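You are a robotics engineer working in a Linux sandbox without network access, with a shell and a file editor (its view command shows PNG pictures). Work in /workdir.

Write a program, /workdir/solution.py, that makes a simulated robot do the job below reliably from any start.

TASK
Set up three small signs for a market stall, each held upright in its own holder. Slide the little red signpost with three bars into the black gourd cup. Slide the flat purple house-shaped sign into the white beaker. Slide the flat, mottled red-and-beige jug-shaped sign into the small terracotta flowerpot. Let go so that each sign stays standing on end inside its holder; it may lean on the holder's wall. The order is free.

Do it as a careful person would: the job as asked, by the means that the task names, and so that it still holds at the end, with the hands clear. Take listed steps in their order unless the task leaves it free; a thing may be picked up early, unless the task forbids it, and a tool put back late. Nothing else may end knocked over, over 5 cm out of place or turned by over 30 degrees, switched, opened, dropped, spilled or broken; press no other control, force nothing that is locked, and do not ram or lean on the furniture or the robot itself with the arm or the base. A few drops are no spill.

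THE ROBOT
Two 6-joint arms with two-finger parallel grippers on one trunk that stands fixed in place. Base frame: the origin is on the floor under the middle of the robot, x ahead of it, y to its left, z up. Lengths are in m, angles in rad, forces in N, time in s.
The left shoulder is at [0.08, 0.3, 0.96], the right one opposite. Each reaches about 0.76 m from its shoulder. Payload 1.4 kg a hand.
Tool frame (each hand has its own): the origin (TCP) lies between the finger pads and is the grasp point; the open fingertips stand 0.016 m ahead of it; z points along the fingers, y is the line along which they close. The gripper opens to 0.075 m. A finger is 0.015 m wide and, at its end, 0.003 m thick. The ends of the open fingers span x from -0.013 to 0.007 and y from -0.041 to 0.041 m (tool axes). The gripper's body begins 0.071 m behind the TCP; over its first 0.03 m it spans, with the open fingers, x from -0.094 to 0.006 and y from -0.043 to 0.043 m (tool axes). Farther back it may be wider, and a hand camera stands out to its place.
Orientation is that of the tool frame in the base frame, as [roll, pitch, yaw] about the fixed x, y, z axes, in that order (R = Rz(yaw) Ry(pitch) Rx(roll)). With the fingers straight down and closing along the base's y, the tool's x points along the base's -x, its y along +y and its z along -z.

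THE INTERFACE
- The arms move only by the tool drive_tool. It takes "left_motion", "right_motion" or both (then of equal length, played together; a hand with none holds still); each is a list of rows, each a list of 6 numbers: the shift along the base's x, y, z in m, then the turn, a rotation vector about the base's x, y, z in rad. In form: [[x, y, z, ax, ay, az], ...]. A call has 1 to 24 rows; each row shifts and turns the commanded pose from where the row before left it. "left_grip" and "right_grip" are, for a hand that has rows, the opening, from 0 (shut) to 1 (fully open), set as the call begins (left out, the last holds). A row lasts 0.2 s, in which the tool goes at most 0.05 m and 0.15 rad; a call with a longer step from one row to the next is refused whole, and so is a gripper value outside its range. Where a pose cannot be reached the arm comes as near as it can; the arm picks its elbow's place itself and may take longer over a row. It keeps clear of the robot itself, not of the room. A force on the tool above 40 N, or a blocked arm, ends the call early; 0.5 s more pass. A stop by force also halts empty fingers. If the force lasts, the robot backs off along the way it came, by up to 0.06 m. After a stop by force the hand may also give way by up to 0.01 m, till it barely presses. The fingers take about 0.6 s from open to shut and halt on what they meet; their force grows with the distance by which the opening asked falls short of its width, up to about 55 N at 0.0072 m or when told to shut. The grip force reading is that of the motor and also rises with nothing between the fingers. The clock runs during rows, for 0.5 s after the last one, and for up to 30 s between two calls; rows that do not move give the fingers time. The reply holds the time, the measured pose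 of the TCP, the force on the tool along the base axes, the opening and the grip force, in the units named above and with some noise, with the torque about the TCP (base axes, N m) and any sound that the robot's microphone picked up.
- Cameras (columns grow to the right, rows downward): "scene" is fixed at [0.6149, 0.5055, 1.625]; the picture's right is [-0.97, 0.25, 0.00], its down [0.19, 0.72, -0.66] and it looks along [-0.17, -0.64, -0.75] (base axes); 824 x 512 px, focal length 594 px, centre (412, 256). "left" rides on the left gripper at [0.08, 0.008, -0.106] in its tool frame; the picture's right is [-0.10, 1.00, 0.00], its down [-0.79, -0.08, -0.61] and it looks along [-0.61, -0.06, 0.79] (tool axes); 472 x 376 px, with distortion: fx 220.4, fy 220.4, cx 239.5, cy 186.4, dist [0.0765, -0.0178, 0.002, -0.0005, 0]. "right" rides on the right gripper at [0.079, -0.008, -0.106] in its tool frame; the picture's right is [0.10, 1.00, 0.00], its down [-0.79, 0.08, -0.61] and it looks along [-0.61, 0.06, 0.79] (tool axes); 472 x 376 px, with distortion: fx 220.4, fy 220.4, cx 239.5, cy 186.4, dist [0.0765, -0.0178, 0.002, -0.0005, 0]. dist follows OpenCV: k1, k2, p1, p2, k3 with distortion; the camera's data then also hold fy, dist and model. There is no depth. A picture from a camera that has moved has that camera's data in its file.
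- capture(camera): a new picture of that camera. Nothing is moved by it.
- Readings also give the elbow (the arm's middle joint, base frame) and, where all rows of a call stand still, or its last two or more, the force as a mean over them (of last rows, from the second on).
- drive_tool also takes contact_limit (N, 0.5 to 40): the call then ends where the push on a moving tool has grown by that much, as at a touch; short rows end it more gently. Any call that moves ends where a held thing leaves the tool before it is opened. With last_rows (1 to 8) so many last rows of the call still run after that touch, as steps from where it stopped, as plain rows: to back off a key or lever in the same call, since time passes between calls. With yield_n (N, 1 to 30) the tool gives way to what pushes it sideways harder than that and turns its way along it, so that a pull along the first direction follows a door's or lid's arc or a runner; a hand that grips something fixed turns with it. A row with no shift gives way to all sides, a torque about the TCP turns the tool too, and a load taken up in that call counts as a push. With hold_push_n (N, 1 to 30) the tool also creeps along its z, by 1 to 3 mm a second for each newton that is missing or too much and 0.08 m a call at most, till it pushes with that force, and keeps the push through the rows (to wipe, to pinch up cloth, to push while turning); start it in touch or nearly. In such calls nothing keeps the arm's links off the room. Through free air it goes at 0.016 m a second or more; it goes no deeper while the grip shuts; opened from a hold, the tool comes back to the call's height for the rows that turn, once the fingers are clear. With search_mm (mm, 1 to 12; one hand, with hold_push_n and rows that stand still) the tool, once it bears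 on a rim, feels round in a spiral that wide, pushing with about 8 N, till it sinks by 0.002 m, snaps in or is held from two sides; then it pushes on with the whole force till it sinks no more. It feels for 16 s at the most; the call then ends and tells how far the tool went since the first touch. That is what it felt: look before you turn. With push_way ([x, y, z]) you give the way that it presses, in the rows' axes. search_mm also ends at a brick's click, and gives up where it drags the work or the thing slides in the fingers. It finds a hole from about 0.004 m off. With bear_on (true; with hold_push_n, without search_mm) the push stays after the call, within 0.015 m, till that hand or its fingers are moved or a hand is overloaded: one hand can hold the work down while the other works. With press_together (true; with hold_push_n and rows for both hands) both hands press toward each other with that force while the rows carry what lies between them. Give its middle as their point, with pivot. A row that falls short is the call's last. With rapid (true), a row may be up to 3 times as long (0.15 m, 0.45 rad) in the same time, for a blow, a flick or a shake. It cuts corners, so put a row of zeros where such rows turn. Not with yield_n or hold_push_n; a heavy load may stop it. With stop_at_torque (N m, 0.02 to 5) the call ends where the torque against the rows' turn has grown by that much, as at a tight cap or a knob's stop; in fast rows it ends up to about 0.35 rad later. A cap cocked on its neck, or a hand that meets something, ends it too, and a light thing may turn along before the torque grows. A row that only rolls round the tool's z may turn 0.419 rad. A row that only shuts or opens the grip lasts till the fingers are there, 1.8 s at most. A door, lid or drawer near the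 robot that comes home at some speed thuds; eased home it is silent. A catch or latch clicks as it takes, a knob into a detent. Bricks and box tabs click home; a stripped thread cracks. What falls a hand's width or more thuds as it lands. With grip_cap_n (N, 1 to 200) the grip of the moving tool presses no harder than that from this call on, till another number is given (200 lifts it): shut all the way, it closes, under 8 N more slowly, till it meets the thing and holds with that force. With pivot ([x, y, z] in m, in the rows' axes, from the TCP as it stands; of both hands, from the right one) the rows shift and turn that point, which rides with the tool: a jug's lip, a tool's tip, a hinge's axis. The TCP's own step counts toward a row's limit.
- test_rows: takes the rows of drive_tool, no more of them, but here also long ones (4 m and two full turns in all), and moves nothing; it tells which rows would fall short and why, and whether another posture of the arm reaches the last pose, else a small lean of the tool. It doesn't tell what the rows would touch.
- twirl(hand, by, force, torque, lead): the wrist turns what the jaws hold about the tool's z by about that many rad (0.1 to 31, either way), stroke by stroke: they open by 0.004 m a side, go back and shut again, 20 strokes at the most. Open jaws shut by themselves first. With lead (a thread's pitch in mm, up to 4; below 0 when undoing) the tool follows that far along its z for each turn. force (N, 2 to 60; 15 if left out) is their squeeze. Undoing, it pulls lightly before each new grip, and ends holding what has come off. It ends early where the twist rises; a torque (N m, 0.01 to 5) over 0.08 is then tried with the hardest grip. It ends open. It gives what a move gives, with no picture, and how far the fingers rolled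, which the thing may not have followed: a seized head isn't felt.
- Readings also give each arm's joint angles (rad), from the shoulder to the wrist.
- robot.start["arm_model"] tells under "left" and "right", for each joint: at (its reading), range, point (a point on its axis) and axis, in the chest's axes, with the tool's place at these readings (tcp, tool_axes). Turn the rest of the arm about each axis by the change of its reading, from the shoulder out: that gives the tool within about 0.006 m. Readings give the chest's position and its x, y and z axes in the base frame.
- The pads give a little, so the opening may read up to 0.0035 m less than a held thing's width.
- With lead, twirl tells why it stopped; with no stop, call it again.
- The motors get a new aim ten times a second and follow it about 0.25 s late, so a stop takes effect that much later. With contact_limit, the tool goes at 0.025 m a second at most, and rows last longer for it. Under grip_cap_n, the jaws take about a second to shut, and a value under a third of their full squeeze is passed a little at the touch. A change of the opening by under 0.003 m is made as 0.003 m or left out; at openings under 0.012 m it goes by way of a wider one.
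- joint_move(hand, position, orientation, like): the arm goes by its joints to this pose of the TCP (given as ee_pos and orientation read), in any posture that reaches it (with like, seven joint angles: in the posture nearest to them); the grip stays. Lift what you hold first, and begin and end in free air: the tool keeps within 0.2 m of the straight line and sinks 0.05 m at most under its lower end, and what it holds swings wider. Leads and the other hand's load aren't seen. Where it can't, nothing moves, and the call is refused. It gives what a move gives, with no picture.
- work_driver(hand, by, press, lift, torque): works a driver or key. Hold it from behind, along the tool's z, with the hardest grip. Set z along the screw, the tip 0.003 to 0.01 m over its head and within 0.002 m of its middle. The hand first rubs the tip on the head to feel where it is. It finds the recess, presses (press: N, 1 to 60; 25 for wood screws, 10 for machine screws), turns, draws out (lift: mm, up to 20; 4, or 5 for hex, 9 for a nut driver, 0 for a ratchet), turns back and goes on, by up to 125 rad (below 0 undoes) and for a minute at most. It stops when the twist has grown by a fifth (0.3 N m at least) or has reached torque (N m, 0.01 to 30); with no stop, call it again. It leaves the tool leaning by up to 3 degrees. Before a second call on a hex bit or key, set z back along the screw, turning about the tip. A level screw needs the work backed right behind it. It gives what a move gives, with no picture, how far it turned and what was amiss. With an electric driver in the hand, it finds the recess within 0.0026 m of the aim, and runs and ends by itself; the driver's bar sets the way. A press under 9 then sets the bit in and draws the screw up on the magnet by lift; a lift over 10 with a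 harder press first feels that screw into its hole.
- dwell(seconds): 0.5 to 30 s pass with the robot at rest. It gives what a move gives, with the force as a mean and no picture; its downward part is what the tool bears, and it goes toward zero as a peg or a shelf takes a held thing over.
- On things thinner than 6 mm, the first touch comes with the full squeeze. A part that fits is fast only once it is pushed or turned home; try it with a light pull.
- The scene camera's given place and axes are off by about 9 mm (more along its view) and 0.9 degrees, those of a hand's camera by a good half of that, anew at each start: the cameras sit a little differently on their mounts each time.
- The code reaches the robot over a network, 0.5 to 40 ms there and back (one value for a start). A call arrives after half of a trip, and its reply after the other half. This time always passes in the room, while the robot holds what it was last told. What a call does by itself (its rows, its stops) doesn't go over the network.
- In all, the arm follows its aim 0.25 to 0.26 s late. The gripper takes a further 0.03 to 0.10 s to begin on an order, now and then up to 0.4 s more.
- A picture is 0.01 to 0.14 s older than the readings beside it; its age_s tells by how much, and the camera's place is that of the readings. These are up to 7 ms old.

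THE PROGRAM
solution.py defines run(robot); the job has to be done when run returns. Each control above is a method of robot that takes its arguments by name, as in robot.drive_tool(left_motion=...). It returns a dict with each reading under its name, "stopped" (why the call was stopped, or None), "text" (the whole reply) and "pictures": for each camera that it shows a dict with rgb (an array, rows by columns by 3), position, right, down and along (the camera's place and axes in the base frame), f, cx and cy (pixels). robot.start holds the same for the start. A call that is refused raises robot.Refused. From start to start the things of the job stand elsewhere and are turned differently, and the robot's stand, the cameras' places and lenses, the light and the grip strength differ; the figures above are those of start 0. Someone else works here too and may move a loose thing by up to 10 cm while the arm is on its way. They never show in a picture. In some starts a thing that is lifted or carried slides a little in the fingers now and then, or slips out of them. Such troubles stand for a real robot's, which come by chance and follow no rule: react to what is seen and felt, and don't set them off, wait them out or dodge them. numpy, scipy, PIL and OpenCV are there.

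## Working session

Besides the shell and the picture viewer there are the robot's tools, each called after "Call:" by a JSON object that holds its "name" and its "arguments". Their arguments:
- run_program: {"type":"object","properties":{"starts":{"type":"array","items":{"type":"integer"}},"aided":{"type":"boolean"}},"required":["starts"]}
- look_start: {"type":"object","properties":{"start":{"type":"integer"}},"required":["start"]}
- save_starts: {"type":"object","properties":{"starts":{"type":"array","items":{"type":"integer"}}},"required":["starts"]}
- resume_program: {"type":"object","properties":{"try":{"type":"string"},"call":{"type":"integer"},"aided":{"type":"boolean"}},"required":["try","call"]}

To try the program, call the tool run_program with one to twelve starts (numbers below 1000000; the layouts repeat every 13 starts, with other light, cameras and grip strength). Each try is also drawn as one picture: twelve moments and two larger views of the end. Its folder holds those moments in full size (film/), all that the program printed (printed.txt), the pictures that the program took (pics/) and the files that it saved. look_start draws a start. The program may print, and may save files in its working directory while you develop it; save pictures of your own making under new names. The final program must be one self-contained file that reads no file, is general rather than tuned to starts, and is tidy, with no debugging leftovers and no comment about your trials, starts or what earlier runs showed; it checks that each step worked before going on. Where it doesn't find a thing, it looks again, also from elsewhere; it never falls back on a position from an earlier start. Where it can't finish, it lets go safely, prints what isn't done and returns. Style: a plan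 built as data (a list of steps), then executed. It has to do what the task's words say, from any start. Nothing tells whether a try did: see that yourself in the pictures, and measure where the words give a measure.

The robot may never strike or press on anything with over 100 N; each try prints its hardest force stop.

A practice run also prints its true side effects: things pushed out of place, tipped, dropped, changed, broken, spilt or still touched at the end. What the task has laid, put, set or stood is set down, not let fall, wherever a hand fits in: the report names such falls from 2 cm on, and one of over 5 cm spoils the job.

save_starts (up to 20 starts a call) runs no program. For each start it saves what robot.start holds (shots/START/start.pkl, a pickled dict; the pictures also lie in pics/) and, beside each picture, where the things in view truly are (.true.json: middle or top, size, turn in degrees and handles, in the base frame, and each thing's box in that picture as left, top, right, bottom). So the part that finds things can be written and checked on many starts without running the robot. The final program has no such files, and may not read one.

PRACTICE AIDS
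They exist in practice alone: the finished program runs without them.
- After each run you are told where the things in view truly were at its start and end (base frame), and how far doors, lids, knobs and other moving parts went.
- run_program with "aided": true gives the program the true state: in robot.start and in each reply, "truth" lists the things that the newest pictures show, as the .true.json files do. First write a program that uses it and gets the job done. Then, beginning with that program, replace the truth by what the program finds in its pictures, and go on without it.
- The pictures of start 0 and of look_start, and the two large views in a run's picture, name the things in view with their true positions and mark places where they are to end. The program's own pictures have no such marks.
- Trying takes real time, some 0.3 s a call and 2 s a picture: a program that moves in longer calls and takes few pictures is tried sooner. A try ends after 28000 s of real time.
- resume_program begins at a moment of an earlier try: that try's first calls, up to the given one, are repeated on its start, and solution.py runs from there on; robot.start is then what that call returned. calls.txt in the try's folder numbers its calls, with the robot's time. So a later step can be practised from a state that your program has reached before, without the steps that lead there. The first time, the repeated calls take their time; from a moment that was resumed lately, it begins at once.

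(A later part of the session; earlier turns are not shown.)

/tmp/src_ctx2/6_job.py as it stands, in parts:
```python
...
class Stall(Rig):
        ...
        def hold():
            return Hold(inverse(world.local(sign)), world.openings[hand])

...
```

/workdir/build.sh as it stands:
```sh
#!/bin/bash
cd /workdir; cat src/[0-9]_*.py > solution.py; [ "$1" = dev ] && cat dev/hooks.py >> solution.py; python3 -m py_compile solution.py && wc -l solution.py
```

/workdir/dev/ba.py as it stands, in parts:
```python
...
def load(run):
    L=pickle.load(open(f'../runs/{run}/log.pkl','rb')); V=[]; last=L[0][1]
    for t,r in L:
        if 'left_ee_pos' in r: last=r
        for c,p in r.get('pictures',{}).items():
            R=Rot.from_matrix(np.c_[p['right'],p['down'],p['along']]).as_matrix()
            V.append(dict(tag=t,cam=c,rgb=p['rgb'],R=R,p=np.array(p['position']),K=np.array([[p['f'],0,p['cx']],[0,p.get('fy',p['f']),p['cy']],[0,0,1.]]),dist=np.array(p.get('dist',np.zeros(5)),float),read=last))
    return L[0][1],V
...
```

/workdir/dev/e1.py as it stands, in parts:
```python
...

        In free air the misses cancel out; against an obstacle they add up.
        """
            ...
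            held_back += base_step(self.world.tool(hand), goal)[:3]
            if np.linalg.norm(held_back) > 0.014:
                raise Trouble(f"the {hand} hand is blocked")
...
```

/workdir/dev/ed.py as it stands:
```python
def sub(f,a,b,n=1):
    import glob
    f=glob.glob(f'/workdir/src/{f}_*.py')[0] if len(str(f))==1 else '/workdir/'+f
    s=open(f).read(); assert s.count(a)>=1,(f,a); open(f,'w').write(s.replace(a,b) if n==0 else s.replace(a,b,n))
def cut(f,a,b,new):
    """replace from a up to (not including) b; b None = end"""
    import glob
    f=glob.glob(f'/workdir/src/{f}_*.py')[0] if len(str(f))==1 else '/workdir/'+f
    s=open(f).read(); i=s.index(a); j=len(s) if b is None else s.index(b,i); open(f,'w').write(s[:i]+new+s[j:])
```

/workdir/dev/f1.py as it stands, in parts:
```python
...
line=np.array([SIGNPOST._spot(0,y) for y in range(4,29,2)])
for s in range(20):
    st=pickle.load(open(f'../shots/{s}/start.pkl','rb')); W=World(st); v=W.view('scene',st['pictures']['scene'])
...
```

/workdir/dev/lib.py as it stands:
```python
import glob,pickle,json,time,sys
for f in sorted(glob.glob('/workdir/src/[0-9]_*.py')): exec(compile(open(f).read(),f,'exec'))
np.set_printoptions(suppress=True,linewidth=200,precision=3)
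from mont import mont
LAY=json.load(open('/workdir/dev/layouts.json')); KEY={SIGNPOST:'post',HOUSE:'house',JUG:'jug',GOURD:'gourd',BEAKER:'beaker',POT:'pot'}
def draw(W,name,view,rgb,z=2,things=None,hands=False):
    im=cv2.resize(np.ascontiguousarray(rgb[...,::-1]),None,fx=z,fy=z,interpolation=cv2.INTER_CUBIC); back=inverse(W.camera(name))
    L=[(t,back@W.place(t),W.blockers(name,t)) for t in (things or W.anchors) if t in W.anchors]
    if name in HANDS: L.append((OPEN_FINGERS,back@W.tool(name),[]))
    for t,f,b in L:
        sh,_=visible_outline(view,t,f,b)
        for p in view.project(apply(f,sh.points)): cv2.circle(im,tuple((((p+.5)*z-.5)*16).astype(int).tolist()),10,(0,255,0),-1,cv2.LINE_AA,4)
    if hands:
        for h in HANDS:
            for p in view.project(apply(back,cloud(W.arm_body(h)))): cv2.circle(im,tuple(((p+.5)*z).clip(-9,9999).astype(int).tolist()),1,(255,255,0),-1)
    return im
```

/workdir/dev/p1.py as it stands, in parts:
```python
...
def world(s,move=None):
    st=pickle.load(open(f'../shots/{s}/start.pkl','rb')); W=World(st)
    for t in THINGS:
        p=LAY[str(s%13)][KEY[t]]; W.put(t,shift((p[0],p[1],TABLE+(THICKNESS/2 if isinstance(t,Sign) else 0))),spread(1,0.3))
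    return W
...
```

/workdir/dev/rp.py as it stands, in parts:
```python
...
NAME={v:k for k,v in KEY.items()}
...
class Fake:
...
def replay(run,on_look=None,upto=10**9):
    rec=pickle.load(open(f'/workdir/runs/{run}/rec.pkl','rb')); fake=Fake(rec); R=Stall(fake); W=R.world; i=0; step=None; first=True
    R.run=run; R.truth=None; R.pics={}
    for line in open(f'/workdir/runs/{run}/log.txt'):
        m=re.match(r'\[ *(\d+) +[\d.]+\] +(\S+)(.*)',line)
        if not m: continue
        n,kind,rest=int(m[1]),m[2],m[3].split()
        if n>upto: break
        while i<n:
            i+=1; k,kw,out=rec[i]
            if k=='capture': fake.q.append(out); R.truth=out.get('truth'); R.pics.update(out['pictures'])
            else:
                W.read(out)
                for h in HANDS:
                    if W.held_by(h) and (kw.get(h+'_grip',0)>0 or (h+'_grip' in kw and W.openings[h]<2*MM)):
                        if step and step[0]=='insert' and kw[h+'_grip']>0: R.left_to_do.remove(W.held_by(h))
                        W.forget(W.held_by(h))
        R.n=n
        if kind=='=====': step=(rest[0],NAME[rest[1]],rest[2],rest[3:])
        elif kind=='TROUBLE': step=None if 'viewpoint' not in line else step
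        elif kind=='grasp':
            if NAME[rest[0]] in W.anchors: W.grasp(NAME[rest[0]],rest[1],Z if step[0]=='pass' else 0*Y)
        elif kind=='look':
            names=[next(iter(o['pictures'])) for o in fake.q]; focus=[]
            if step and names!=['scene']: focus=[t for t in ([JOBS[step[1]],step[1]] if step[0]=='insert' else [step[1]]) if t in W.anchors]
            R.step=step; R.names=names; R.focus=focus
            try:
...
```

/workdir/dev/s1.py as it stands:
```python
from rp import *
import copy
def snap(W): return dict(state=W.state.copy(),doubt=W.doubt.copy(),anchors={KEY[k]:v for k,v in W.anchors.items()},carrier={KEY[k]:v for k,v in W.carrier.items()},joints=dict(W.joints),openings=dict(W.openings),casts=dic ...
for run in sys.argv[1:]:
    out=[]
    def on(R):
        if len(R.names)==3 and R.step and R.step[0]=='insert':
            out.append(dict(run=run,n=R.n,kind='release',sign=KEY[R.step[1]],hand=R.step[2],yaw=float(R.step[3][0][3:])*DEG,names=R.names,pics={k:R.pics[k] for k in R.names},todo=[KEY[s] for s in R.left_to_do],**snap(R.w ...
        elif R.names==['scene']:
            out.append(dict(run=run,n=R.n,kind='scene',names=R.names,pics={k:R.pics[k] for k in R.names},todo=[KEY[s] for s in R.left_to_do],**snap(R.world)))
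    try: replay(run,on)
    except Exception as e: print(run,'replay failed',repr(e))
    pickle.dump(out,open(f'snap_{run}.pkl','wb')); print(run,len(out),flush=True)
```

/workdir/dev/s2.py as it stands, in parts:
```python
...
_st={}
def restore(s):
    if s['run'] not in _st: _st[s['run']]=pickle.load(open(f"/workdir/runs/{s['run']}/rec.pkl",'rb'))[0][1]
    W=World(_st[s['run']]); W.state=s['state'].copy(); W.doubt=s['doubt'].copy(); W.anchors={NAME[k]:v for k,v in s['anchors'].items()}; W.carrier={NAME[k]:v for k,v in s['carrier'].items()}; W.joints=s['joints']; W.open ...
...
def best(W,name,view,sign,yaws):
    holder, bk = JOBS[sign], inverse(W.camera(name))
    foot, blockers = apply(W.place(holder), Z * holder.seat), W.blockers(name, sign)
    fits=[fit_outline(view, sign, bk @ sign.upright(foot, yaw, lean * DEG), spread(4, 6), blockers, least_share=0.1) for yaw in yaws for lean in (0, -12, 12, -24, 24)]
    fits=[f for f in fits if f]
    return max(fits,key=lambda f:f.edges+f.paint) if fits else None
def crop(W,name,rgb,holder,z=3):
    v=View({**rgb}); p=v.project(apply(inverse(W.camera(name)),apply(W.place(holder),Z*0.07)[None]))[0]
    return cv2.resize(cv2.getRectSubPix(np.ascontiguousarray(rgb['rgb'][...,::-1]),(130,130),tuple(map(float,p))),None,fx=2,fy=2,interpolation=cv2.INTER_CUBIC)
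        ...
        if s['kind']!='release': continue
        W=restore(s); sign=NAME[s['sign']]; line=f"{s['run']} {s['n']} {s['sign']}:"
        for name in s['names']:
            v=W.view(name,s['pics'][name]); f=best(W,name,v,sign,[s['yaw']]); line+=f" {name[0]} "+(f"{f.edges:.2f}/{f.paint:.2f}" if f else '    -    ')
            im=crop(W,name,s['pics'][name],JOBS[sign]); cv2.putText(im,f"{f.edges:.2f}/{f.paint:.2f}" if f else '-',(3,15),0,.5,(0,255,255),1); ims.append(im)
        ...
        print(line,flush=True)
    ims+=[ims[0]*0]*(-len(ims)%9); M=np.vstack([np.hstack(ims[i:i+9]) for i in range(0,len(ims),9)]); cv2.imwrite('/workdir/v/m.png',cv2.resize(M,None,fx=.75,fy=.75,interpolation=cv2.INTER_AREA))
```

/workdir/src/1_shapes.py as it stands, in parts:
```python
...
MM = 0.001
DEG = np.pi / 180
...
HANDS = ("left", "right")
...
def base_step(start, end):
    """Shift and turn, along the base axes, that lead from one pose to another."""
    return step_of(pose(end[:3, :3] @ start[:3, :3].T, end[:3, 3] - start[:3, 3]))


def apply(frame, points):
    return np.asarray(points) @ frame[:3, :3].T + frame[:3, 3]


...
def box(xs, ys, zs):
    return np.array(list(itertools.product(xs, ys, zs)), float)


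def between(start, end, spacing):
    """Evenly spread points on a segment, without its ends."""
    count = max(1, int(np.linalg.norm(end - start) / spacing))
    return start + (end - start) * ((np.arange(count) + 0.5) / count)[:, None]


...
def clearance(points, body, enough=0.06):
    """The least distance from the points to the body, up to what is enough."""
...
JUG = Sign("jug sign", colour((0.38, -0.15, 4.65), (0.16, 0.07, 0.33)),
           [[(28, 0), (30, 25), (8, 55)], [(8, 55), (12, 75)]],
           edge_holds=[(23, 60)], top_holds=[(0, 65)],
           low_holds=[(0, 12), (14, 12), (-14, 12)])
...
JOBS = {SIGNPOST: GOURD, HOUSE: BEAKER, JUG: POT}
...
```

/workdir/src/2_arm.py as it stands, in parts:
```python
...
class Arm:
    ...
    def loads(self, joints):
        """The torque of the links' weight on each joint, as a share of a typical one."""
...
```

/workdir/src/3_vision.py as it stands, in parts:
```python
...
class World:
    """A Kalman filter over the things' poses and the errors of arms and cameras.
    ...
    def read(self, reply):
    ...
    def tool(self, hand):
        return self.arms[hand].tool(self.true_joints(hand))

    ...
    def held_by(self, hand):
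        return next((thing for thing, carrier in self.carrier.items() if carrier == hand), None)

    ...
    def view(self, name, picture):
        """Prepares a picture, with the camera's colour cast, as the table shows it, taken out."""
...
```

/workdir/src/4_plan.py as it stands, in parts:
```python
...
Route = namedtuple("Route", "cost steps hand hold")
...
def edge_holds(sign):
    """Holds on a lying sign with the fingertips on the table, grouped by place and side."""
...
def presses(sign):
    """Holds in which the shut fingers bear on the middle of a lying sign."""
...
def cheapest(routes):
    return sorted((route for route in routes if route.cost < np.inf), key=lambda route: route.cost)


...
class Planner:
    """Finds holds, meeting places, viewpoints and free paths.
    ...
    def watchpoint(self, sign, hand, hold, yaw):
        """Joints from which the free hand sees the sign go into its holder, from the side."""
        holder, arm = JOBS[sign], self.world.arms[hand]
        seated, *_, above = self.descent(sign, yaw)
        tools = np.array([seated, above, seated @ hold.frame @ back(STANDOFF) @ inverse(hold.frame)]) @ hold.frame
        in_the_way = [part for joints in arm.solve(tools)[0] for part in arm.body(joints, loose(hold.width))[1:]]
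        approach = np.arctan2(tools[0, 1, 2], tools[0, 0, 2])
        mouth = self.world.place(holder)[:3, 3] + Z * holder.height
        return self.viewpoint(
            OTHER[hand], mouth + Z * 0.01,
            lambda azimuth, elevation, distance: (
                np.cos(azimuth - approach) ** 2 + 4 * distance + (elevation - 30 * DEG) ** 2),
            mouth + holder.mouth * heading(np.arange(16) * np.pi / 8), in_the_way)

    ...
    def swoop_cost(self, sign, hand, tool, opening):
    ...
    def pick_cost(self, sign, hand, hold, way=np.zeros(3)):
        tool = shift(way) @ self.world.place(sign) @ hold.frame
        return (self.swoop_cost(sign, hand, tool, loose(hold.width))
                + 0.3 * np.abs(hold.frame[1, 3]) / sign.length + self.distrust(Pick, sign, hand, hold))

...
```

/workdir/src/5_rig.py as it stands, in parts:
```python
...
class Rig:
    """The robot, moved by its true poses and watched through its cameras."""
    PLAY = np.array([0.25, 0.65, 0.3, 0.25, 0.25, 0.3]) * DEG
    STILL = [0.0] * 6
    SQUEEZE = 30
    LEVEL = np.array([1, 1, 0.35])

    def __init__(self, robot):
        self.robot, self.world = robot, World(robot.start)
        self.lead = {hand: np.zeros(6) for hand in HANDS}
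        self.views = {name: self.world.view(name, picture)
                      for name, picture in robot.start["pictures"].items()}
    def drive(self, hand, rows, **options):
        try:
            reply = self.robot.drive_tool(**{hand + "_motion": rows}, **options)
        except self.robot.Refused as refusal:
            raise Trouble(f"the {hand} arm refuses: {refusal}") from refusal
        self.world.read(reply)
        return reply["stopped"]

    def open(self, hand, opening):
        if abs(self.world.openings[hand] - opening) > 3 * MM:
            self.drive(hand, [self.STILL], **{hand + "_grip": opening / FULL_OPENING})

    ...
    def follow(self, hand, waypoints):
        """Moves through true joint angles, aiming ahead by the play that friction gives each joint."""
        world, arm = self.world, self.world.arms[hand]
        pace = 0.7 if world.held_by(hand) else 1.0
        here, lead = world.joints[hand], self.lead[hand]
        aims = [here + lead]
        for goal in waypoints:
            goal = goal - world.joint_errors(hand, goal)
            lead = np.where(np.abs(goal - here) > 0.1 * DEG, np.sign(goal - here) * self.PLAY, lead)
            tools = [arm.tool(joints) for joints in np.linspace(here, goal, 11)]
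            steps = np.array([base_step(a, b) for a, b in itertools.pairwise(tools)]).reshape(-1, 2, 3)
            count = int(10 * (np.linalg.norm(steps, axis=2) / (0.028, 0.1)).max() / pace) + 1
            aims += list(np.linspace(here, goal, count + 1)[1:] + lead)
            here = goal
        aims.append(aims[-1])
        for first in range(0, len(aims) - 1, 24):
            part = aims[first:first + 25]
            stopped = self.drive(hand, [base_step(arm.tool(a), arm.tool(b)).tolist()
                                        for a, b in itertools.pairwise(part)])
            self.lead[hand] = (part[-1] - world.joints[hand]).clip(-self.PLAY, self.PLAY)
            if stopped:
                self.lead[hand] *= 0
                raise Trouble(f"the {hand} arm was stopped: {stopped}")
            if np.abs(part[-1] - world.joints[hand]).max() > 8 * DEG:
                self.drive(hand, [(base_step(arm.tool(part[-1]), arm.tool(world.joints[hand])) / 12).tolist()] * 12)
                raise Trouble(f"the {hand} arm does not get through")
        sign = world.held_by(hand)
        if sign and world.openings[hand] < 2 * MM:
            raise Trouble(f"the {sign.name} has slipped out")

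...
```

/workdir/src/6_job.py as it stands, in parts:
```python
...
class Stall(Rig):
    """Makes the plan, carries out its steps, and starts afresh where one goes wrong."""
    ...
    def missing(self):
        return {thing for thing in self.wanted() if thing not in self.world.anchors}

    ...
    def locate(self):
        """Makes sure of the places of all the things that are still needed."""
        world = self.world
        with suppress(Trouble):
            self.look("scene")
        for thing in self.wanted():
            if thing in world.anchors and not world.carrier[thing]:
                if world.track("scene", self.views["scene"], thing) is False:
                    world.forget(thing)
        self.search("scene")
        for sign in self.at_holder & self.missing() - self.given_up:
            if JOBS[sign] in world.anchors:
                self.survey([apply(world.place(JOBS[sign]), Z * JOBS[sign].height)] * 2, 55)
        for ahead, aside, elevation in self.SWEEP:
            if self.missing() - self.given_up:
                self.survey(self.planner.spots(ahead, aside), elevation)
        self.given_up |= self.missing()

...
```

View /workdir/runs/008_start0/film.png

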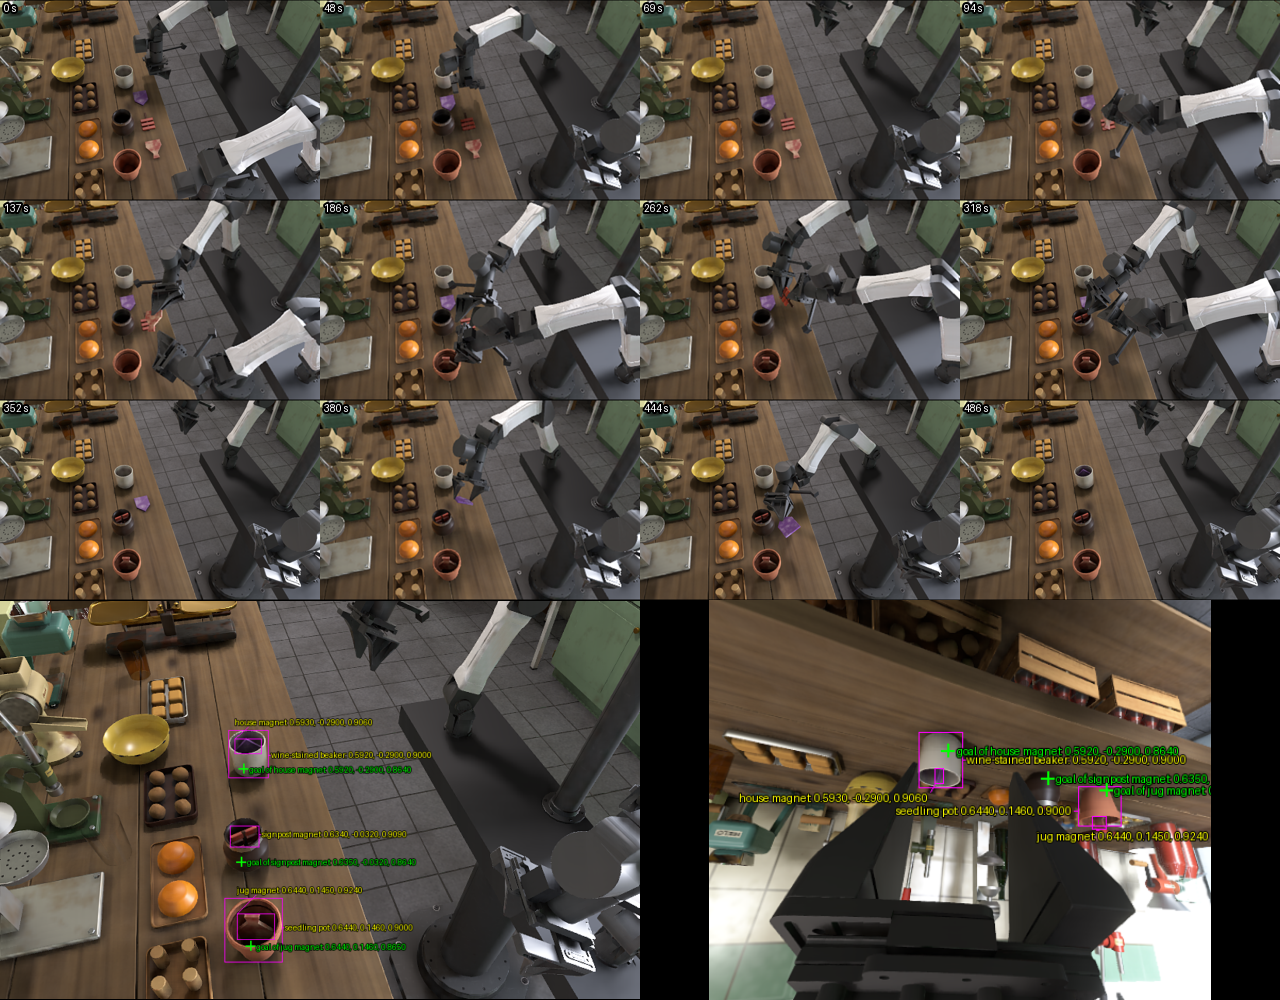

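```bash
cd /workdir/dev; cat > j5.py <<'E'
import pickle,numpy as np
np.set_printoptions(precision=2,suppress=True,linewidth=220); DEG=np.pi/180
D=pickle.load(open('drives.pkl','rb'))
for j in range(6):
    R=[]
    for x in D:
        cs=np.vstack([x['c0'],x['cs']])
        if len(cs)<3 or np.abs(x['rows'][-1]).max()>0: continue
        v=(cs[-1]-cs[max(0,len(cs)-4)])[j]/DEG; dq=(x['q1']-x['q0'])[j]/DEG; e=(cs[-1]-x['q1'])/DEG
        if abs(v)>0.3 and abs(dq)>0.5 and v*dq>0 and np.abs(e).max()<2.5 and 'start8' not in x['run']: R.append((np.sign(v),x['loads'][j],e[j],abs(v)))
    s,l,e,v=np.array(R).T; A=np.c_[s,s*np.abs(l),l,np.ones(len(s))]; k=np.linalg.lstsq(A,e,rcond=None)[0]
    print(j,len(s),k,'res',(e-A@k).std().round(2),'plain',(e-s*(s*e).mean()).std().round(2),(s*e).mean().round(2),'load',np.percentile(l,[5,50,95]))
E
python3 j5.py
```

```text
0 550 [ 0.2   0.    0.   -0.03] res 0.21 plain 0.21 0.2 load [0. 0. 0.]
1 832 [ 0.09  0.55 -0.09  0.07] res 0.31 plain 0.37 0.61 load [0.37 1.06 1.52]
2 1052 [ 0.25  0.21 -0.36  0.12] res 0.51 plain 0.51 0.41 load [0.86 0.98 1.06]
3 1083 [ 0.12  0.36 -0.19  0.13] res 0.42 plain 0.43 0.35 load [0.18 0.66 0.92]
4 587 [ 0.28  0.22 -0.11 -0.01] res 0.22 plain 0.23 0.34 load [-0.25  0.18  0.52]
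5 632 [ 0.27  1.46 -3.05 -0.05] res 0.24 plain 0.24 0.28 load [-0.01 -0.    0.01]
```

```bash
cd /workdir/dev; cat > e3.py <<'E'
from ed import *
import glob
f=glob.glob('/workdir/src/2_*.py')[0]
s=open(f).read().rstrip('\n')+'''

    def play(self, joints):
        """How far friction leaves each joint behind its aim."""
        idle, loaded = np.array([(0.2, 0.1, 0.35, 0.12, 0.25, 0.28), (0, 0.53, 0, 0.27, 0.15, 0)]) * DEG
        return idle + loaded * np.abs(self.loads(joints))
'''
open(f,'w').write(s)
sub(5,"    PLAY = np.array([0.25, 0.65, 0.3, 0.25, 0.25, 0.3]) * DEG\n","")
sub(5,"np.sign(goal - here) * self.PLAY","np.sign(goal - here) * arm.play(goal)")
sub(5,"            self.lead[hand] = (part[-1] - world.joints[hand]).clip(-self.PLAY, self.PLAY)\n","            lag, play = part[-1] - world.joints[hand], arm.play(part[-1])\n            self.lead[hand] = lag.clip(-play, play)\n")
sub(5,"""            if np.abs(part[-1] - world.joints[hand]).max() > 8 * DEG:
                self.drive(hand, [(base_step(arm.tool(part[-1]), arm.tool(world.joints[hand])) / 12).tolist()] * 12)
""","""            if np.abs(lag).max() > 8 * DEG:
                relief = base_step(arm.tool(part[-1]), arm.tool(world.joints[hand]))
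                self.drive(hand, [(relief / 12).tolist()] * 12)
""")
sub(5,"""            if np.linalg.norm(held_back) > 0.014:""","""            if np.linalg.norm(held_back.clip(None, (1, 1, 0))) > 0.014:""")
sub(5,"against an obstacle they add up.","against something beside or below they add up.")
sub(6,"for sign in self.at_holder & self.missing() - self.given_up:","for sign in (self.at_holder & self.missing()) - self.given_up:")
sub(6,"range(16)","range(20)")
E
python3 e3.py; cd ..; ./build.sh dev
```

```text
1831 solution.py
```

Call:
{"name": "run_program", "arguments": {"starts": [23,24,25,31,32,33], "aided": true}}

```text
start 23: the program ran to its end; ended at 343 s after 203 calls; force stops 0; side effects: none; picture: runs/009_start23/film.png
truly, at the start (base frame, m): signpost magnet middle [0.54, -0.15, 0.863], turned 0.0 degrees; house magnet middle [0.54, -0.277, 0.863], turned 0.0 degrees; jug magnet middle [0.54, -0.018, 0.863], turned 0.0 degrees; wine-stained beaker middle [0.648, -0.342, 0.9], turned -110.0 degrees; mate gourd middle [0.637, -0.149, 0.904], turned -66.0 degrees; seedling pot middle [0.595, 0.078, 0.9], turned 179.0 degrees; walnut middle [0.752, -0.29, 0.879], turned 122.0 degrees; walnut middle [0.751, -0.34, 0.879], turned -65.0 degrees; walnut middle [0.753, -0.39, 0.879], turned 174.0 degrees; cap tin middle [0.778, 0.29, 0.868], turned -90.0 degrees; walnut dish middle [0.778, -0.34, 0.869], turned -90.0 degrees; wine cork middle [0.753, 0.141, 0.885], turned 79.0 degrees; orange half middle [0.774, -0.167, 0.88], turned -10.0 degrees; walnut middle [0.804, -0.29, 0.879], turned -48.0 degrees; walnut middle [0.804, -0.339, 0.879], turned 25.0 degrees; orange tray middle [0.773, -0.12, 0.864], turned -90.0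 degrees
truly, at the end (base frame, m): signpost magnet middle [0.638, -0.148, 0.909], turned 4.0 degrees; mate gourd top [0.64, -0.148, 0.864], turned -67.0 degrees; house magnet middle [0.647, -0.339, 0.906], turned 2.0 degrees; stained cup top [0.648, -0.342, 0.864], turned -110.0 degrees; jug magnet middle [0.627, -0.047, 0.863], turned 2.0 degrees; small pot top [0.595, 0.078, 0.865], turned 179.0 degrees; wine-stained beaker middle [0.648, -0.342, 0.9], turned -110.0 degrees; mate gourd middle [0.64, -0.148, 0.904], turned -67.0 degrees; seedling pot middle [0.595, 0.078, 0.9], turned 179.0 degrees
Planning again: the jug sign has moved.
Planning again: cannot see the red signpost in the black gourd cup.
Not done: the jug sign does not stand in the terracotta flowerpot.

start 24: the program ran to its end; ended at 342 s after 210 calls; force stops 0; side effects: none; picture: runs/009_start24/film.png
truly, at the start (base frame, m): signpost magnet middle [0.39, -0.05, 0.863], turned 0.0 degrees; mate gourd top [0.503, -0.068, 0.864], turned -78.0 degrees; house magnet middle [0.39, -0.177, 0.863], turned 0.0 degrees; stained cup top [0.499, -0.184, 0.864], turned 94.0 degrees; jug magnet middle [0.39, 0.082, 0.863], turned 0.0 degrees; small pot top [0.493, 0.092, 0.865], turned -88.0 degrees; wine-stained beaker middle [0.499, -0.184, 0.9], turned 94.0 degrees; crown cap middle [0.603, 0.341, 0.867], turned 113.0 degrees; wine cork middle [0.603, 0.241, 0.885], turned 79.0 degrees; crown cap middle [0.605, 0.39, 0.867], turned 162.0 degrees; seedling pot middle [0.493, 0.092, 0.9], turned -88.0 degrees; wine cork middle [0.604, 0.189, 0.885], turned 68.0 degrees; walnut dish middle [0.628, -0.24, 0.869], turned -90.0 degrees; cap tin middle [0.628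, 0.39, 0.868], turned -90.0 degrees; crown cap middle [0.604, 0.438, 0.867], turned -125.0 degrees; cork tray middle [0.628, 0.19, 0.87], turned -90.0 degrees
truly, at the end (base frame, m): signpost magnet middle [0.503, -0.069, 0.909], turned -151.0 degrees; mate gourd top [0.503, -0.068, 0.864], turned -78.0 degrees; house magnet middle [0.499, -0.182, 0.906], turned -43.0 degrees; stained cup top [0.499, -0.183, 0.864], turned 95.0 degrees; jug magnet middle [0.493, 0.091, 0.92], turned 2.0 degrees; small pot top [0.492, 0.092, 0.865], turned -88.0 degrees; wine-stained beaker middle [0.499, -0.183, 0.9], turned 95.0 degrees; seedling pot middle [0.492, 0.092, 0.9], turned -88.0 degrees; walnut middle [0.603, -0.29, 0.879], turned 174.0 degrees; wine cork middle [0.603, 0.241, 0.885], turned 79.0 degrees; crown cap middle [0.603, 0.341, 0.867], turned 113.0 degrees; walnut middle [0.601, -0.24, 0.879], turned -65.0 degrees; crown cap middle [0.605, 0.39, 0.867], turned 162.0 degrees; mate gourd middle [0.503, -0.068, 0.904], turned -78.0 degrees; wine cork middle [0.604, 0.189, 0.885], turned 68.0 degrees; crown cap middle [0.604, 0.438, 0.867], turned -125.0 degrees
truly, parts that move: nutcracker ram slides from 0 (shut) to 50 (open) mm: -0 at the start, -0 to -0 on the way, -0 at the end
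Planning again: the red signpost has moved.

start 25: the program ran to its end; ended at 327 s after 216 calls; force stops 0; side effects: none; picture: runs/009_start25/film.png
truly, at the start (base frame, m): signpost magnet middle [0.39, -0.1, 0.863], turned 0.0 degrees; house magnet middle [0.39, -0.227, 0.863], turned 0.0 degrees; stained cup top [0.515, -0.313, 0.864], turned 87.0 degrees; jug magnet middle [0.39, 0.032, 0.863], turned 0.0 degrees; wine-stained beaker middle [0.515, -0.313, 0.9], turned 87.0 degrees; mate gourd middle [0.509, -0.134, 0.904], turned -93.0 degrees; cork tray middle [0.628, 0.14, 0.87], turned -90.0 degrees; seedling pot middle [0.499, 0.033, 0.9], turned 152.0 degrees; wine cork middle [0.604, 0.09, 0.885], turned -10.0 degrees; walnut middle [0.601, -0.29, 0.879], turned -65.0 degrees; open sauce bottle middle [0.608, 0.5, 0.985], turned -13.0 degrees; walnut middle [0.603, -0.34, 0.879], turned 174.0 degrees; walnut middle [0.602, -0.24, 0.879], turned 122.0 degrees; walnut dish middle [0.628, -0.29, 0.869], turned -90.0 degrees; wine cork middle [0.653, 0.09, 0.885], turned 47.0 degrees; walnut middle [0.654, -0.289, 0.879], turned 25.0 degrees
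truly, at the end (base frame, m): signpost magnet middle [0.509, -0.136, 0.909], turned -31.0 degrees; mate gourd top [0.509, -0.134, 0.864], turned -93.0 degrees; house magnet middle [0.516, -0.312, 0.906], turned 0.0 degrees; stained cup top [0.515, -0.313, 0.864], turned 87.0 degrees; jug magnet middle [0.5, 0.033, 0.926], turned -61.0 degrees; small pot top [0.5, 0.033, 0.865], turned 153.0 degrees; wine-stained beaker middle [0.515, -0.313, 0.9], turned 87.0 degrees; mate gourd middle [0.509, -0.134, 0.904], turned -93.0 degrees; walnut middle [0.603, -0.34, 0.879], turned 174.0 degrees; walnut middle [0.601, -0.29, 0.879], turned -65.0 degrees; crown cap middle [0.603, 0.291, 0.867], turned 113.0 degrees; crown cap middle [0.605, 0.34, 0.867], turned 162.0 degrees; crown cap middle [0.604, 0.388, 0.867], turned -125.0 degrees; open sauce bottle middle [0.608, 0.5, 0.985], turned -13.0 degrees; walnut middle [0.602, -0.24, 0.879], turned 122.0 degrees; wine cork middle [0.603, 0.191, 0.885], turned 79.0 degrees
Planning again: the red signpost has moved.

start 31: the program ran to its end; ended at 334 s after 240 calls; force stops 0; side effects: none; picture: runs/009_start31/film.png
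truly, at the start (base frame, m): signpost magnet middle [0.44, -0.05, 0.863], turned 0.0 degrees; mate gourd top [0.558, -0.006, 0.864], turned 98.0 degrees; house magnet middle [0.44, -0.177, 0.863], turned 0.0 degrees; jug magnet middle [0.44, 0.082, 0.863], turned 0.0 degrees; small pot top [0.508, 0.2, 0.865], turned 59.0 degrees; wine-stained beaker middle [0.539, -0.21, 0.9], turned 0.0 degrees; seedling pot middle [0.508, 0.2, 0.9], turned 59.0 degrees; walnut middle [0.653, -0.29, 0.879], turned 174.0 degrees; walnut middle [0.651, -0.24, 0.879], turned -65.0 degrees; walnut middle [0.652, -0.19, 0.879], turned 122.0 degrees; walnut dish middle [0.678, -0.24, 0.869], turned -90.0 degrees; walnut middle [0.703, -0.291, 0.879], turned -47.0 degrees; walnut middle [0.704, -0.239, 0.879], turned 25.0 degrees; walnut middle [0.704, -0.19, 0.879], turned -48.0 degrees; mate gourd middle [0.558, -0.006, 0.904], turned 98.0 degrees; hard rusk middle [0.651, -0.53, 0.876], turned -90.0 degrees
truly, at the end (base frame, m): signpost magnet middle [0.559, -0.009, 0.909], turned -15.0 degrees; mate gourd top [0.558, -0.006, 0.864], turned 98.0 degrees; house magnet middle [0.541, -0.21, 0.907], turned 0.0 degrees; stained cup top [0.54, -0.21, 0.864], turned 0.0 degrees; jug magnet middle [0.506, 0.201, 0.926], turned 0.0 degrees; small pot top [0.505, 0.2, 0.865], turned 59.0 degrees; seedling pot middle [0.505, 0.2, 0.9], turned 59.0 degrees; wine-stained beaker middle [0.54, -0.21, 0.9], turned 0.0 degrees; walnut middle [0.653, -0.29, 0.879], turned 174.0 degrees; wine cork middle [0.653, 0.241, 0.885], turned 79.0 degrees; walnut middle [0.651, -0.24, 0.879], turned -65.0 degrees; walnut middle [0.652, -0.19, 0.879], turned 122.0 degrees; wine cork middle [0.654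, 0.189, 0.885], turned 68.0 degrees; cap tin middle [0.678, 0.39, 0.868], turned -90.0 degrees; open sauce bottle middle [0.658, 0.55, 0.985], turned -13.0 degrees; walnut dish middle [0.678, -0.24, 0.869], turned -90.0 degrees
Planning again: cannot see the red signpost.

start 32: the program ran to its end; ended at 382 s after 246 calls; force stops 0; side effects: none; picture: runs/009_start32/film.png
truly, at the start (base frame, m): signpost magnet middle [0.49, 0.0, 0.863], turned 0.0 degrees; mate gourd top [0.589, 0.056, 0.864], turned 22.0 degrees; house magnet middle [0.49, -0.127, 0.863], turned 0.0 degrees; jug magnet middle [0.49, 0.132, 0.863], turned 0.0 degrees; small pot top [0.605, 0.274, 0.865], turned 116.0 degrees; seedling pot middle [0.605, 0.274, 0.9], turned 116.0 degrees; wine-stained beaker middle [0.605, -0.119, 0.9], turned 126.0 degrees; wine cork middle [0.703, 0.291, 0.885], turned 79.0 degrees; walnut middle [0.703, -0.24, 0.879], turned 174.0 degrees; mate gourd middle [0.589, 0.056, 0.904], turned 22.0 degrees; wine cork middle [0.704, 0.239, 0.885], turned 68.0 degrees; walnut middle [0.701, -0.19, 0.879], turned -65.0 degrees; wine cork middle [0.704, 0.19, 0.885], turned -10.0 degrees; cork tray middle [0.728, 0.24, 0.87], turned -90.0 degrees; walnut middle [0.702, -0.14, 0.879], turned 122.0 degrees; walnut dish middle [0.728, -0.19, 0.869], turned -90.0 degrees
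truly, at the end (base frame, m): signpost magnet middle [0.587, 0.057, 0.909], turned -15.0 degrees; mate gourd top [0.589, 0.056, 0.864], turned 22.0 degrees; house magnet middle [0.606, -0.119, 0.906], turned 15.0 degrees; stained cup top [0.605, -0.119, 0.864], turned 126.0 degrees; jug magnet middle [0.605, 0.274, 0.926], turned -1.0 degrees; small pot top [0.605, 0.274, 0.865], turned 116.0 degrees; seedling pot middle [0.605, 0.274, 0.9], turned 116.0 degrees; wine-stained beaker middle [0.605, -0.119, 0.9], turned 126.0 degrees; mate gourd middle [0.589, 0.056, 0.904], turned 22.0 degrees; wine cork middle [0.703, 0.291, 0.885], turned 79.0 degrees
Planning again: the red signpost has moved.

start 33: the program ran to its end; ended at 443 s after 251 calls; force stops 0; side effects: none; picture: runs/009_start33/film.png
truly, at the start (base frame, m): signpost magnet middle [0.44, -0.05, 0.863], turned 0.0 degrees; house magnet middle [0.44, -0.177, 0.863], turned 0.0 degrees; stained cup top [0.555, -0.334, 0.864], turned 153.0 degrees; jug magnet middle [0.44, 0.082, 0.863], turned 0.0 degrees; wine-stained beaker middle [0.555, -0.334, 0.9], turned 153.0 degrees; mate gourd middle [0.543, -0.128, 0.904], turned 86.0 degrees; walnut middle [0.653, -0.29, 0.879], turned 174.0 degrees; walnut middle [0.651, -0.24, 0.879], turned -65.0 degrees; wine cork middle [0.653, 0.241, 0.885], turned 79.0 degrees; walnut middle [0.652, -0.19, 0.879], turned 122.0 degrees; seedling pot middle [0.55, 0.065, 0.9], turned -66.0 degrees; wine cork middle [0.654, 0.189, 0.885], turned 68.0 degrees; walnut dish middle [0.678, -0.24, 0.869], turned -90.0 degrees; cork tray middle [0.678, 0.19, 0.87], turned -90.0 degrees; walnut middle [0.703, -0.291, 0.879], turned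 -47.0 degrees; wine cork middle [0.702, 0.239, 0.885], turned -55.0 degrees
truly, at the end (base frame, m): signpost magnet middle [0.544, -0.128, 0.909], turned 1.0 degrees; mate gourd top [0.543, -0.128, 0.864], turned 86.0 degrees; house magnet middle [0.555, -0.332, 0.906], turned 2.0 degrees; stained cup top [0.555, -0.334, 0.864], turned 153.0 degrees; jug magnet middle [0.55, 0.065, 0.926], turned 0.0 degrees; small pot top [0.549, 0.065, 0.865], turned -66.0 degrees; wine-stained beaker middle [0.555, -0.334, 0.9], turned 153.0 degrees; mate gourd middle [0.543, -0.128, 0.904], turned 86.0 degrees; walnut middle [0.653, -0.29, 0.879], turned 174.0 degrees; seedling pot middle [0.549, 0.065, 0.9], turned -66.0 degrees; walnut middle [0.651, -0.24, 0.879], turned -65.0 degrees; wine cork middle [0.653, 0.241, 0.885], turned 79.0 degrees; crown cap middle [0.655, 0.39, 0.867], turned 162.0 degrees; walnut middle [0.652, -0.19, 0.879], turned 122.0 degrees; crown cap middle [0.654, 0.438, 0.867], turned -125.0 degrees; walnut dish middle [0.678, -0.24, 0.869], turned -90.0 degrees
truly, parts that move: nutcracker lever turns from 0 (shut) to 100 (open) degrees: -0 at the start, -0 to -0 on the way, -0 at the end
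Planning again: cannot see the jug sign in the terracotta flowerpot.
Planning again: cannot see the red signpost in the black gourd cup.
```

```bash
cd /workdir; for d in runs/009*; do echo == $d; grep -E "=====|TROUBLE|STOP|END|Error|File|standing.*True" $d/log.txt | cut -c1-60 | sed -E 's/ +/ /g; s/\[ ?([0-9]+) [0-9.]+\]/\1/; s/===== //; s/ \[.*//; s/standing.*/OK/' | tr '\n' ';'; echo; done
```

```text
== runs/009_start23
11 TROUBLE the white beaker has moved;13 pick jug right;17 TROUBLE the jug sign has moved;19 pick house right;33 pass house left;54 pass house right;72 insert house right yaw0;102 OK;102 pick post right;119 pass post left;138 pass post right;161 insert post right yaw0;190 TROUBLE cannot see the red signpost in the black;197 OK;203 END 863 s real;
== runs/009_start24
13 pick post right;18 TROUBLE the red signpost has moved;21 pick jug right;34 pass jug left;49 insert jug left yaw0;76 OK;76 pick post left;93 pass post right;116 insert post right yaw210;144 OK;144 pick house right;159 pass house left;177 insert house left yaw315;205 OK;210 END 865 s real;
== runs/009_start25
13 pick jug right;27 pass jug left;43 insert jug left yaw300;69 OK;69 pick post left;75 TROUBLE the red signpost has moved;79 pick post right;94 pass post left;109 insert post left yaw330;134 OK;134 pick house right;149 pass house left;165 pass house right;182 insert house right yaw0;211 OK;216 END 826 s real;
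== runs/009_start31
13 pick jug right;28 pass jug left;45 insert jug left yaw0;74 OK;74 pick post right;91 pass post left;105 TROUBLE cannot see the red signpost;110 pass post left;127 insert post left yaw345;154 OK;154 pick house right;169 pass house left;185 pass house right;206 insert house right yaw0;236 OK;240 END 864 s real;
== runs/009_start32
13 pick post right;18 TROUBLE the red signpost has moved;21 pick jug left;36 pass jug right;53 pass jug left;75 insert jug left yaw0;105 OK;105 pick house right;120 pass house left;136 pass house right;154 insert house right yaw15;180 OK;180 pick post right;198 pass post left;214 insert post left yaw345;242 OK;246 END 958 s real;
== runs/009_start33
13 pick jug right;26 pass jug left;43 insert jug left yaw0;69 TROUBLE cannot see the jug sign in the terracott;89 OK;90 pick post left;108 pass post right;127 insert post right yaw0;154 TROUBLE cannot see the red signpost in the black;166 OK;167 pick house right;180 pass house left;198 pass house right;218 insert house right yaw0;246 OK;251 END 1073 s real;
```

```bash
cd /workdir/dev; export OMP_NUM_THREADS=1 OPENBLAS_NUM_THREADS=1; python3 - <<'E'
from ed import *
sub('dev/rp.py',"                        if step and step[0]=='insert' and kw[h+'_grip']>0: R.left_to_do.remove(W.held_by(h))","                        if R.last_kind=='insert' and kw[h+'_grip']>0: R.left_to_do.remove(W.held_by(h))")
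sub('dev/rp.py',"R.run=run;","R.run=run; R.last_kind=None;")
sub('dev/rp.py',"rest[2],rest[3:])","rest[2],rest[3:]); R.last_kind=rest[0]")
E
(python3 s1.py 009_start23 009_start24 009_start25 > s1a.log 2>&1 &  python3 s1.py 009_start33 009_start31 009_start32 > s1b.log 2>&1; wait); cat s1a.log s1b.log; sed -n '/^\[ 91 /,/^\[110 /p' ../runs/009_start31/log.txt | cut -c1-200
```

```text
009_start23 14
009_start24 14
009_start25 14
009_start33 20
009_start31 13
009_start32 14
[ 91 124.0] look r:post 4.9/0.9 e0.76 p0.94 v11 | r:gourd 2.2/0.2 e0.88 p0.75
[ 91 124.0]    rel est [-135.7  -51.8   46. ] true [-136.  -53.   48.] tilt 1 foot [0.904, 0.912]
[ 91 124.0] ===== pass post left [ 3.4 86.8  0. ] a-32 at[47.4  3.1 96.1]
[ 91 124.0] path right 2 to [46.9  1.3 96.7]
[ 93 132.1] path left 1 to [ 46.3   8.6 100.4]
[ 96 135.2] look r:post 1.9/1.6 e0.75 p0.93 v12 | r:gourd 2.6/2.2 e0.83 p0.64 | r:pot 5.8/1.2 e0.96 p0.92 | l:post 7.3/1.2 e0.70 p0.49 v7 | l:pot 1.2/0.1 e0.84 p0.95 | l:gourd 1.2/0.7 e0.89 p0.76 | r:
[ 96 135.2]    rel est [-96.7  32.2  96.7] true [-97.  33.  97.] tilt 40 foot [0.922, 0.993]
[ 97 138.8] glide l [1.8 0.1 4.4] [-0.  -0.4 -0.1] F [-1.1, 2.0, 2.0]
[ 98 139.7] glide l [2.  0.1 5.2] [-0.3 -0.5  0.4] F [-3.7, 0.7, -0.2]
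[ 99 140.6] glide l [0.6 0.4 3.2] [ 0.  -0.4 -0.1] F [-0.9, 0.5, -2.5]
[100 141.6] glide l [-1.1  0.2 -1.5] [0.  0.4 0.1] F [-0.1, -0.6, -1.0]
[101 142.7] glide l [ 1.4  2.7 -1.4] [0.3 0.1 0.4] F [-4.1, 1.9, -0.5]
[102 143.6] glide l [-0.3  0.9 -1.1] [-0.1  0.2  0.1] F [-3.9, 1.3, -1.1]
[103 143.6] look l:post 2.6/1.4 e0.72 p0.59 v6 | l:pot 0.6/0.6 e0.81 p0.96 | l:gourd 3.0/1.4 e0.85 p0.75 | l:post 2.2/1.3 e0.70 p0.59 v6 | l:post 2.2/1.3 e0.70 p0.59 v6 | l:post~ 1.3/3.2 e0.70 p0.58 v
[103 143.6]    rel est [-96.9  33.8  95.7] true [-98.  33.  97.] tilt 40 foot [0.921, 0.992]
[104 146.7] glide l [ 0.4  0.7 -2.1] [-0.1  0.2  0.3] F [-2.9, 1.0, 0.7]
[105 146.7] look l:post 1.8/0.4 e0.66 p0.58 v4 | l:pot 0.8/0.1 e0.86 p0.94 | l:gourd 0.7/0.2 e0.81 p0.79 | l:post 1.0/1.7 e0.50 p0.66 v-1! | l:post 1.0/1.7 e0.50 p0.66 v-1! | l:post~ 1.9/1.3 e0.69 p0.
[105 146.7]    rel est [-96.8  34.   95.3] true [-98.  33.  97.] tilt 40 foot [0.921, 0.992]
[105 146.7] TROUBLE cannot see the red signpost
[107 151.1] pinch right 51.4 28.3 F [-1.5, -0.1, 0.3]
[108 152.4] glide l [-2.4 -1.4 -1.7] [-0.   0.8  0.1] F [4.8, -0.9, 0.4]
[108 152.4] path left 1 to [ 31.  33. 108.]
[110 155.7] look s:post 4.8/2.4 e0.91 p0.83 v12 | s:gourd 6.6/0.5 e0.90 p0.80 | s:pot 6.1/1.1 e0.94 p0.94 | s:beaker 10.4/1.8 e0.99 p0.60 | s:house 4.0/0.7 e1.00 p0.94
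```

```bash
cd /workdir/dev; cat > s3.py <<'E'
from s2 import *
ims=[]
for s in S:
    if s['kind']!='release' or s['run']<'009': continue
    W=restore(s); sign=NAME[s['sign']]; line=f"{s['run']} {s['n']} {s['sign']}:"
    for name in s['names']:
        v=W.view(name,s['pics'][name]); f=best(W,name,v,sign,[s['yaw']]); line+=f" {name[0]} "+(f"{f.edges:.2f}/{f.paint:.2f}" if f else '    -    ')
        im=crop(W,name,s['pics'][name],JOBS[sign]); cv2.putText(im,f"{f.edges:.2f}/{f.paint:.2f}" if f else '-',(3,15),0,.5,(0,255,255),1); ims.append(im)
    print(line,flush=True)
ims+=[ims[0]*0]*(-len(ims)%9); M=np.vstack([np.hstack(ims[i:i+9]) for i in range(0,len(ims),9)]); cv2.imwrite('/workdir/v/m.png',cv2.resize(M,None,fx=.7,fy=.7,interpolation=cv2.INTER_AREA))
E
python3 s3.py; cat > d1.py <<'E'
from s2 import *
s=[s for s in S if s['run']=='009_start23'][-1]; W=restore(s); P=Planner(World(_st[s['run']]) if 0 else W) if 0 else None
import s2
R=Stall(Fake([('start',s2._st[s['run']])])); P=R.planner; P.world=W; sign=JUG
place, obstacles = W.place(sign), P.obstacles(sign); print({KEY[t]:W.place(t)[:3,3] for t in W.anchors},P.row)
points = apply(place, sign.points); least = min(clearance(points, obstacles), 4 * MM) - 1.5 * MM
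ways = box(P.row[0] - place[0, 3] + np.array([-0.01, 0.015]), np.arange(-0.12, 0.13, 0.03), [0])
ways = [way for way in ways if np.linalg.norm(way) > 0.02 and all(clearance(points + step, obstacles) > least for step in between(0 * way, 1.1 * way, 5 * MM))]
print(len(ways))
ways = cheapest(Route(8 * np.linalg.norm(way) + min(P.pick_cost(sign, hand, hold, way) for hand in HANDS for group in edge_holds(sign) for hold in group[::2]), way, None, None) for way in ways)
print([(round(w.cost,2),w.steps) for w in ways])
starts = cheapest(Route(P.swoop_cost(sign, hand, place @ hold.frame, 0.0), [], hand, hold) for hand in HANDS for hold in presses(sign)); print(len(starts),[round(x.cost,2) for x in starts])
E
python3 d1.py
```

```text
009_start23 102 house: l 0.95/0.42 r     -     s 1.00/0.32
009_start23 190 post: l 0.94/0.04 r     -     s 0.51/0.52
009_start24 76 jug: r 0.84/0.43 l 0.93/0.93 s 0.51/0.84
009_start24 144 post: l 0.58/0.79 r 0.84/0.93 s 0.94/0.88
009_start24 205 house: r 0.87/0.51 l     -     s 0.89/0.80
009_start25 69 jug: r 0.95/0.53 l 0.96/0.85 s 0.92/0.12
009_start25 134 post: r 0.86/0.61 l     -     s 0.88/0.20
009_start25 211 house: l 1.00/0.71 r     -     s 1.00/0.67
009_start31 74 jug: r 0.70/0.90 l 0.77/0.76 s 0.92/0.36
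009_start31 154 post: r 0.87/0.82 l     -     s 0.86/0.94
009_start31 236 house: l 1.00/0.67 r 1.00/0.95 s 0.88/0.29
009_start32 105 jug: r 0.79/0.36 l 0.82/0.88 s 0.82/0.54
009_start32 180 house: l 1.00/0.73 r     -     s 0.63/0.50
009_start32 242 post: r 0.77/0.56 l     -     s 0.71/0.88
009_start33 69 jug: r 0.61/0.47 l 0.50/0.79 s 0.51/0.94
009_start33 154 post: l 0.88/0.23 r     -     s 0.47/0.51
009_start33 246 house: l 0.95/0.48 r 0.97/0.95 s 0.96/0.19
{'gourd': array([ 0.634, -0.155,  0.86 ]), 'beaker': array([ 0.639, -0.349,  0.86 ]), 'pot': array([0.593, 0.073, 0.86 ]), 'jug': array([ 0.622, -0.053,  0.863])} [ 0.56  -0.164  0.863]
8
[]
3 [np.float64(0.19), np.float64(0.36), np.float64(0.58)]
```

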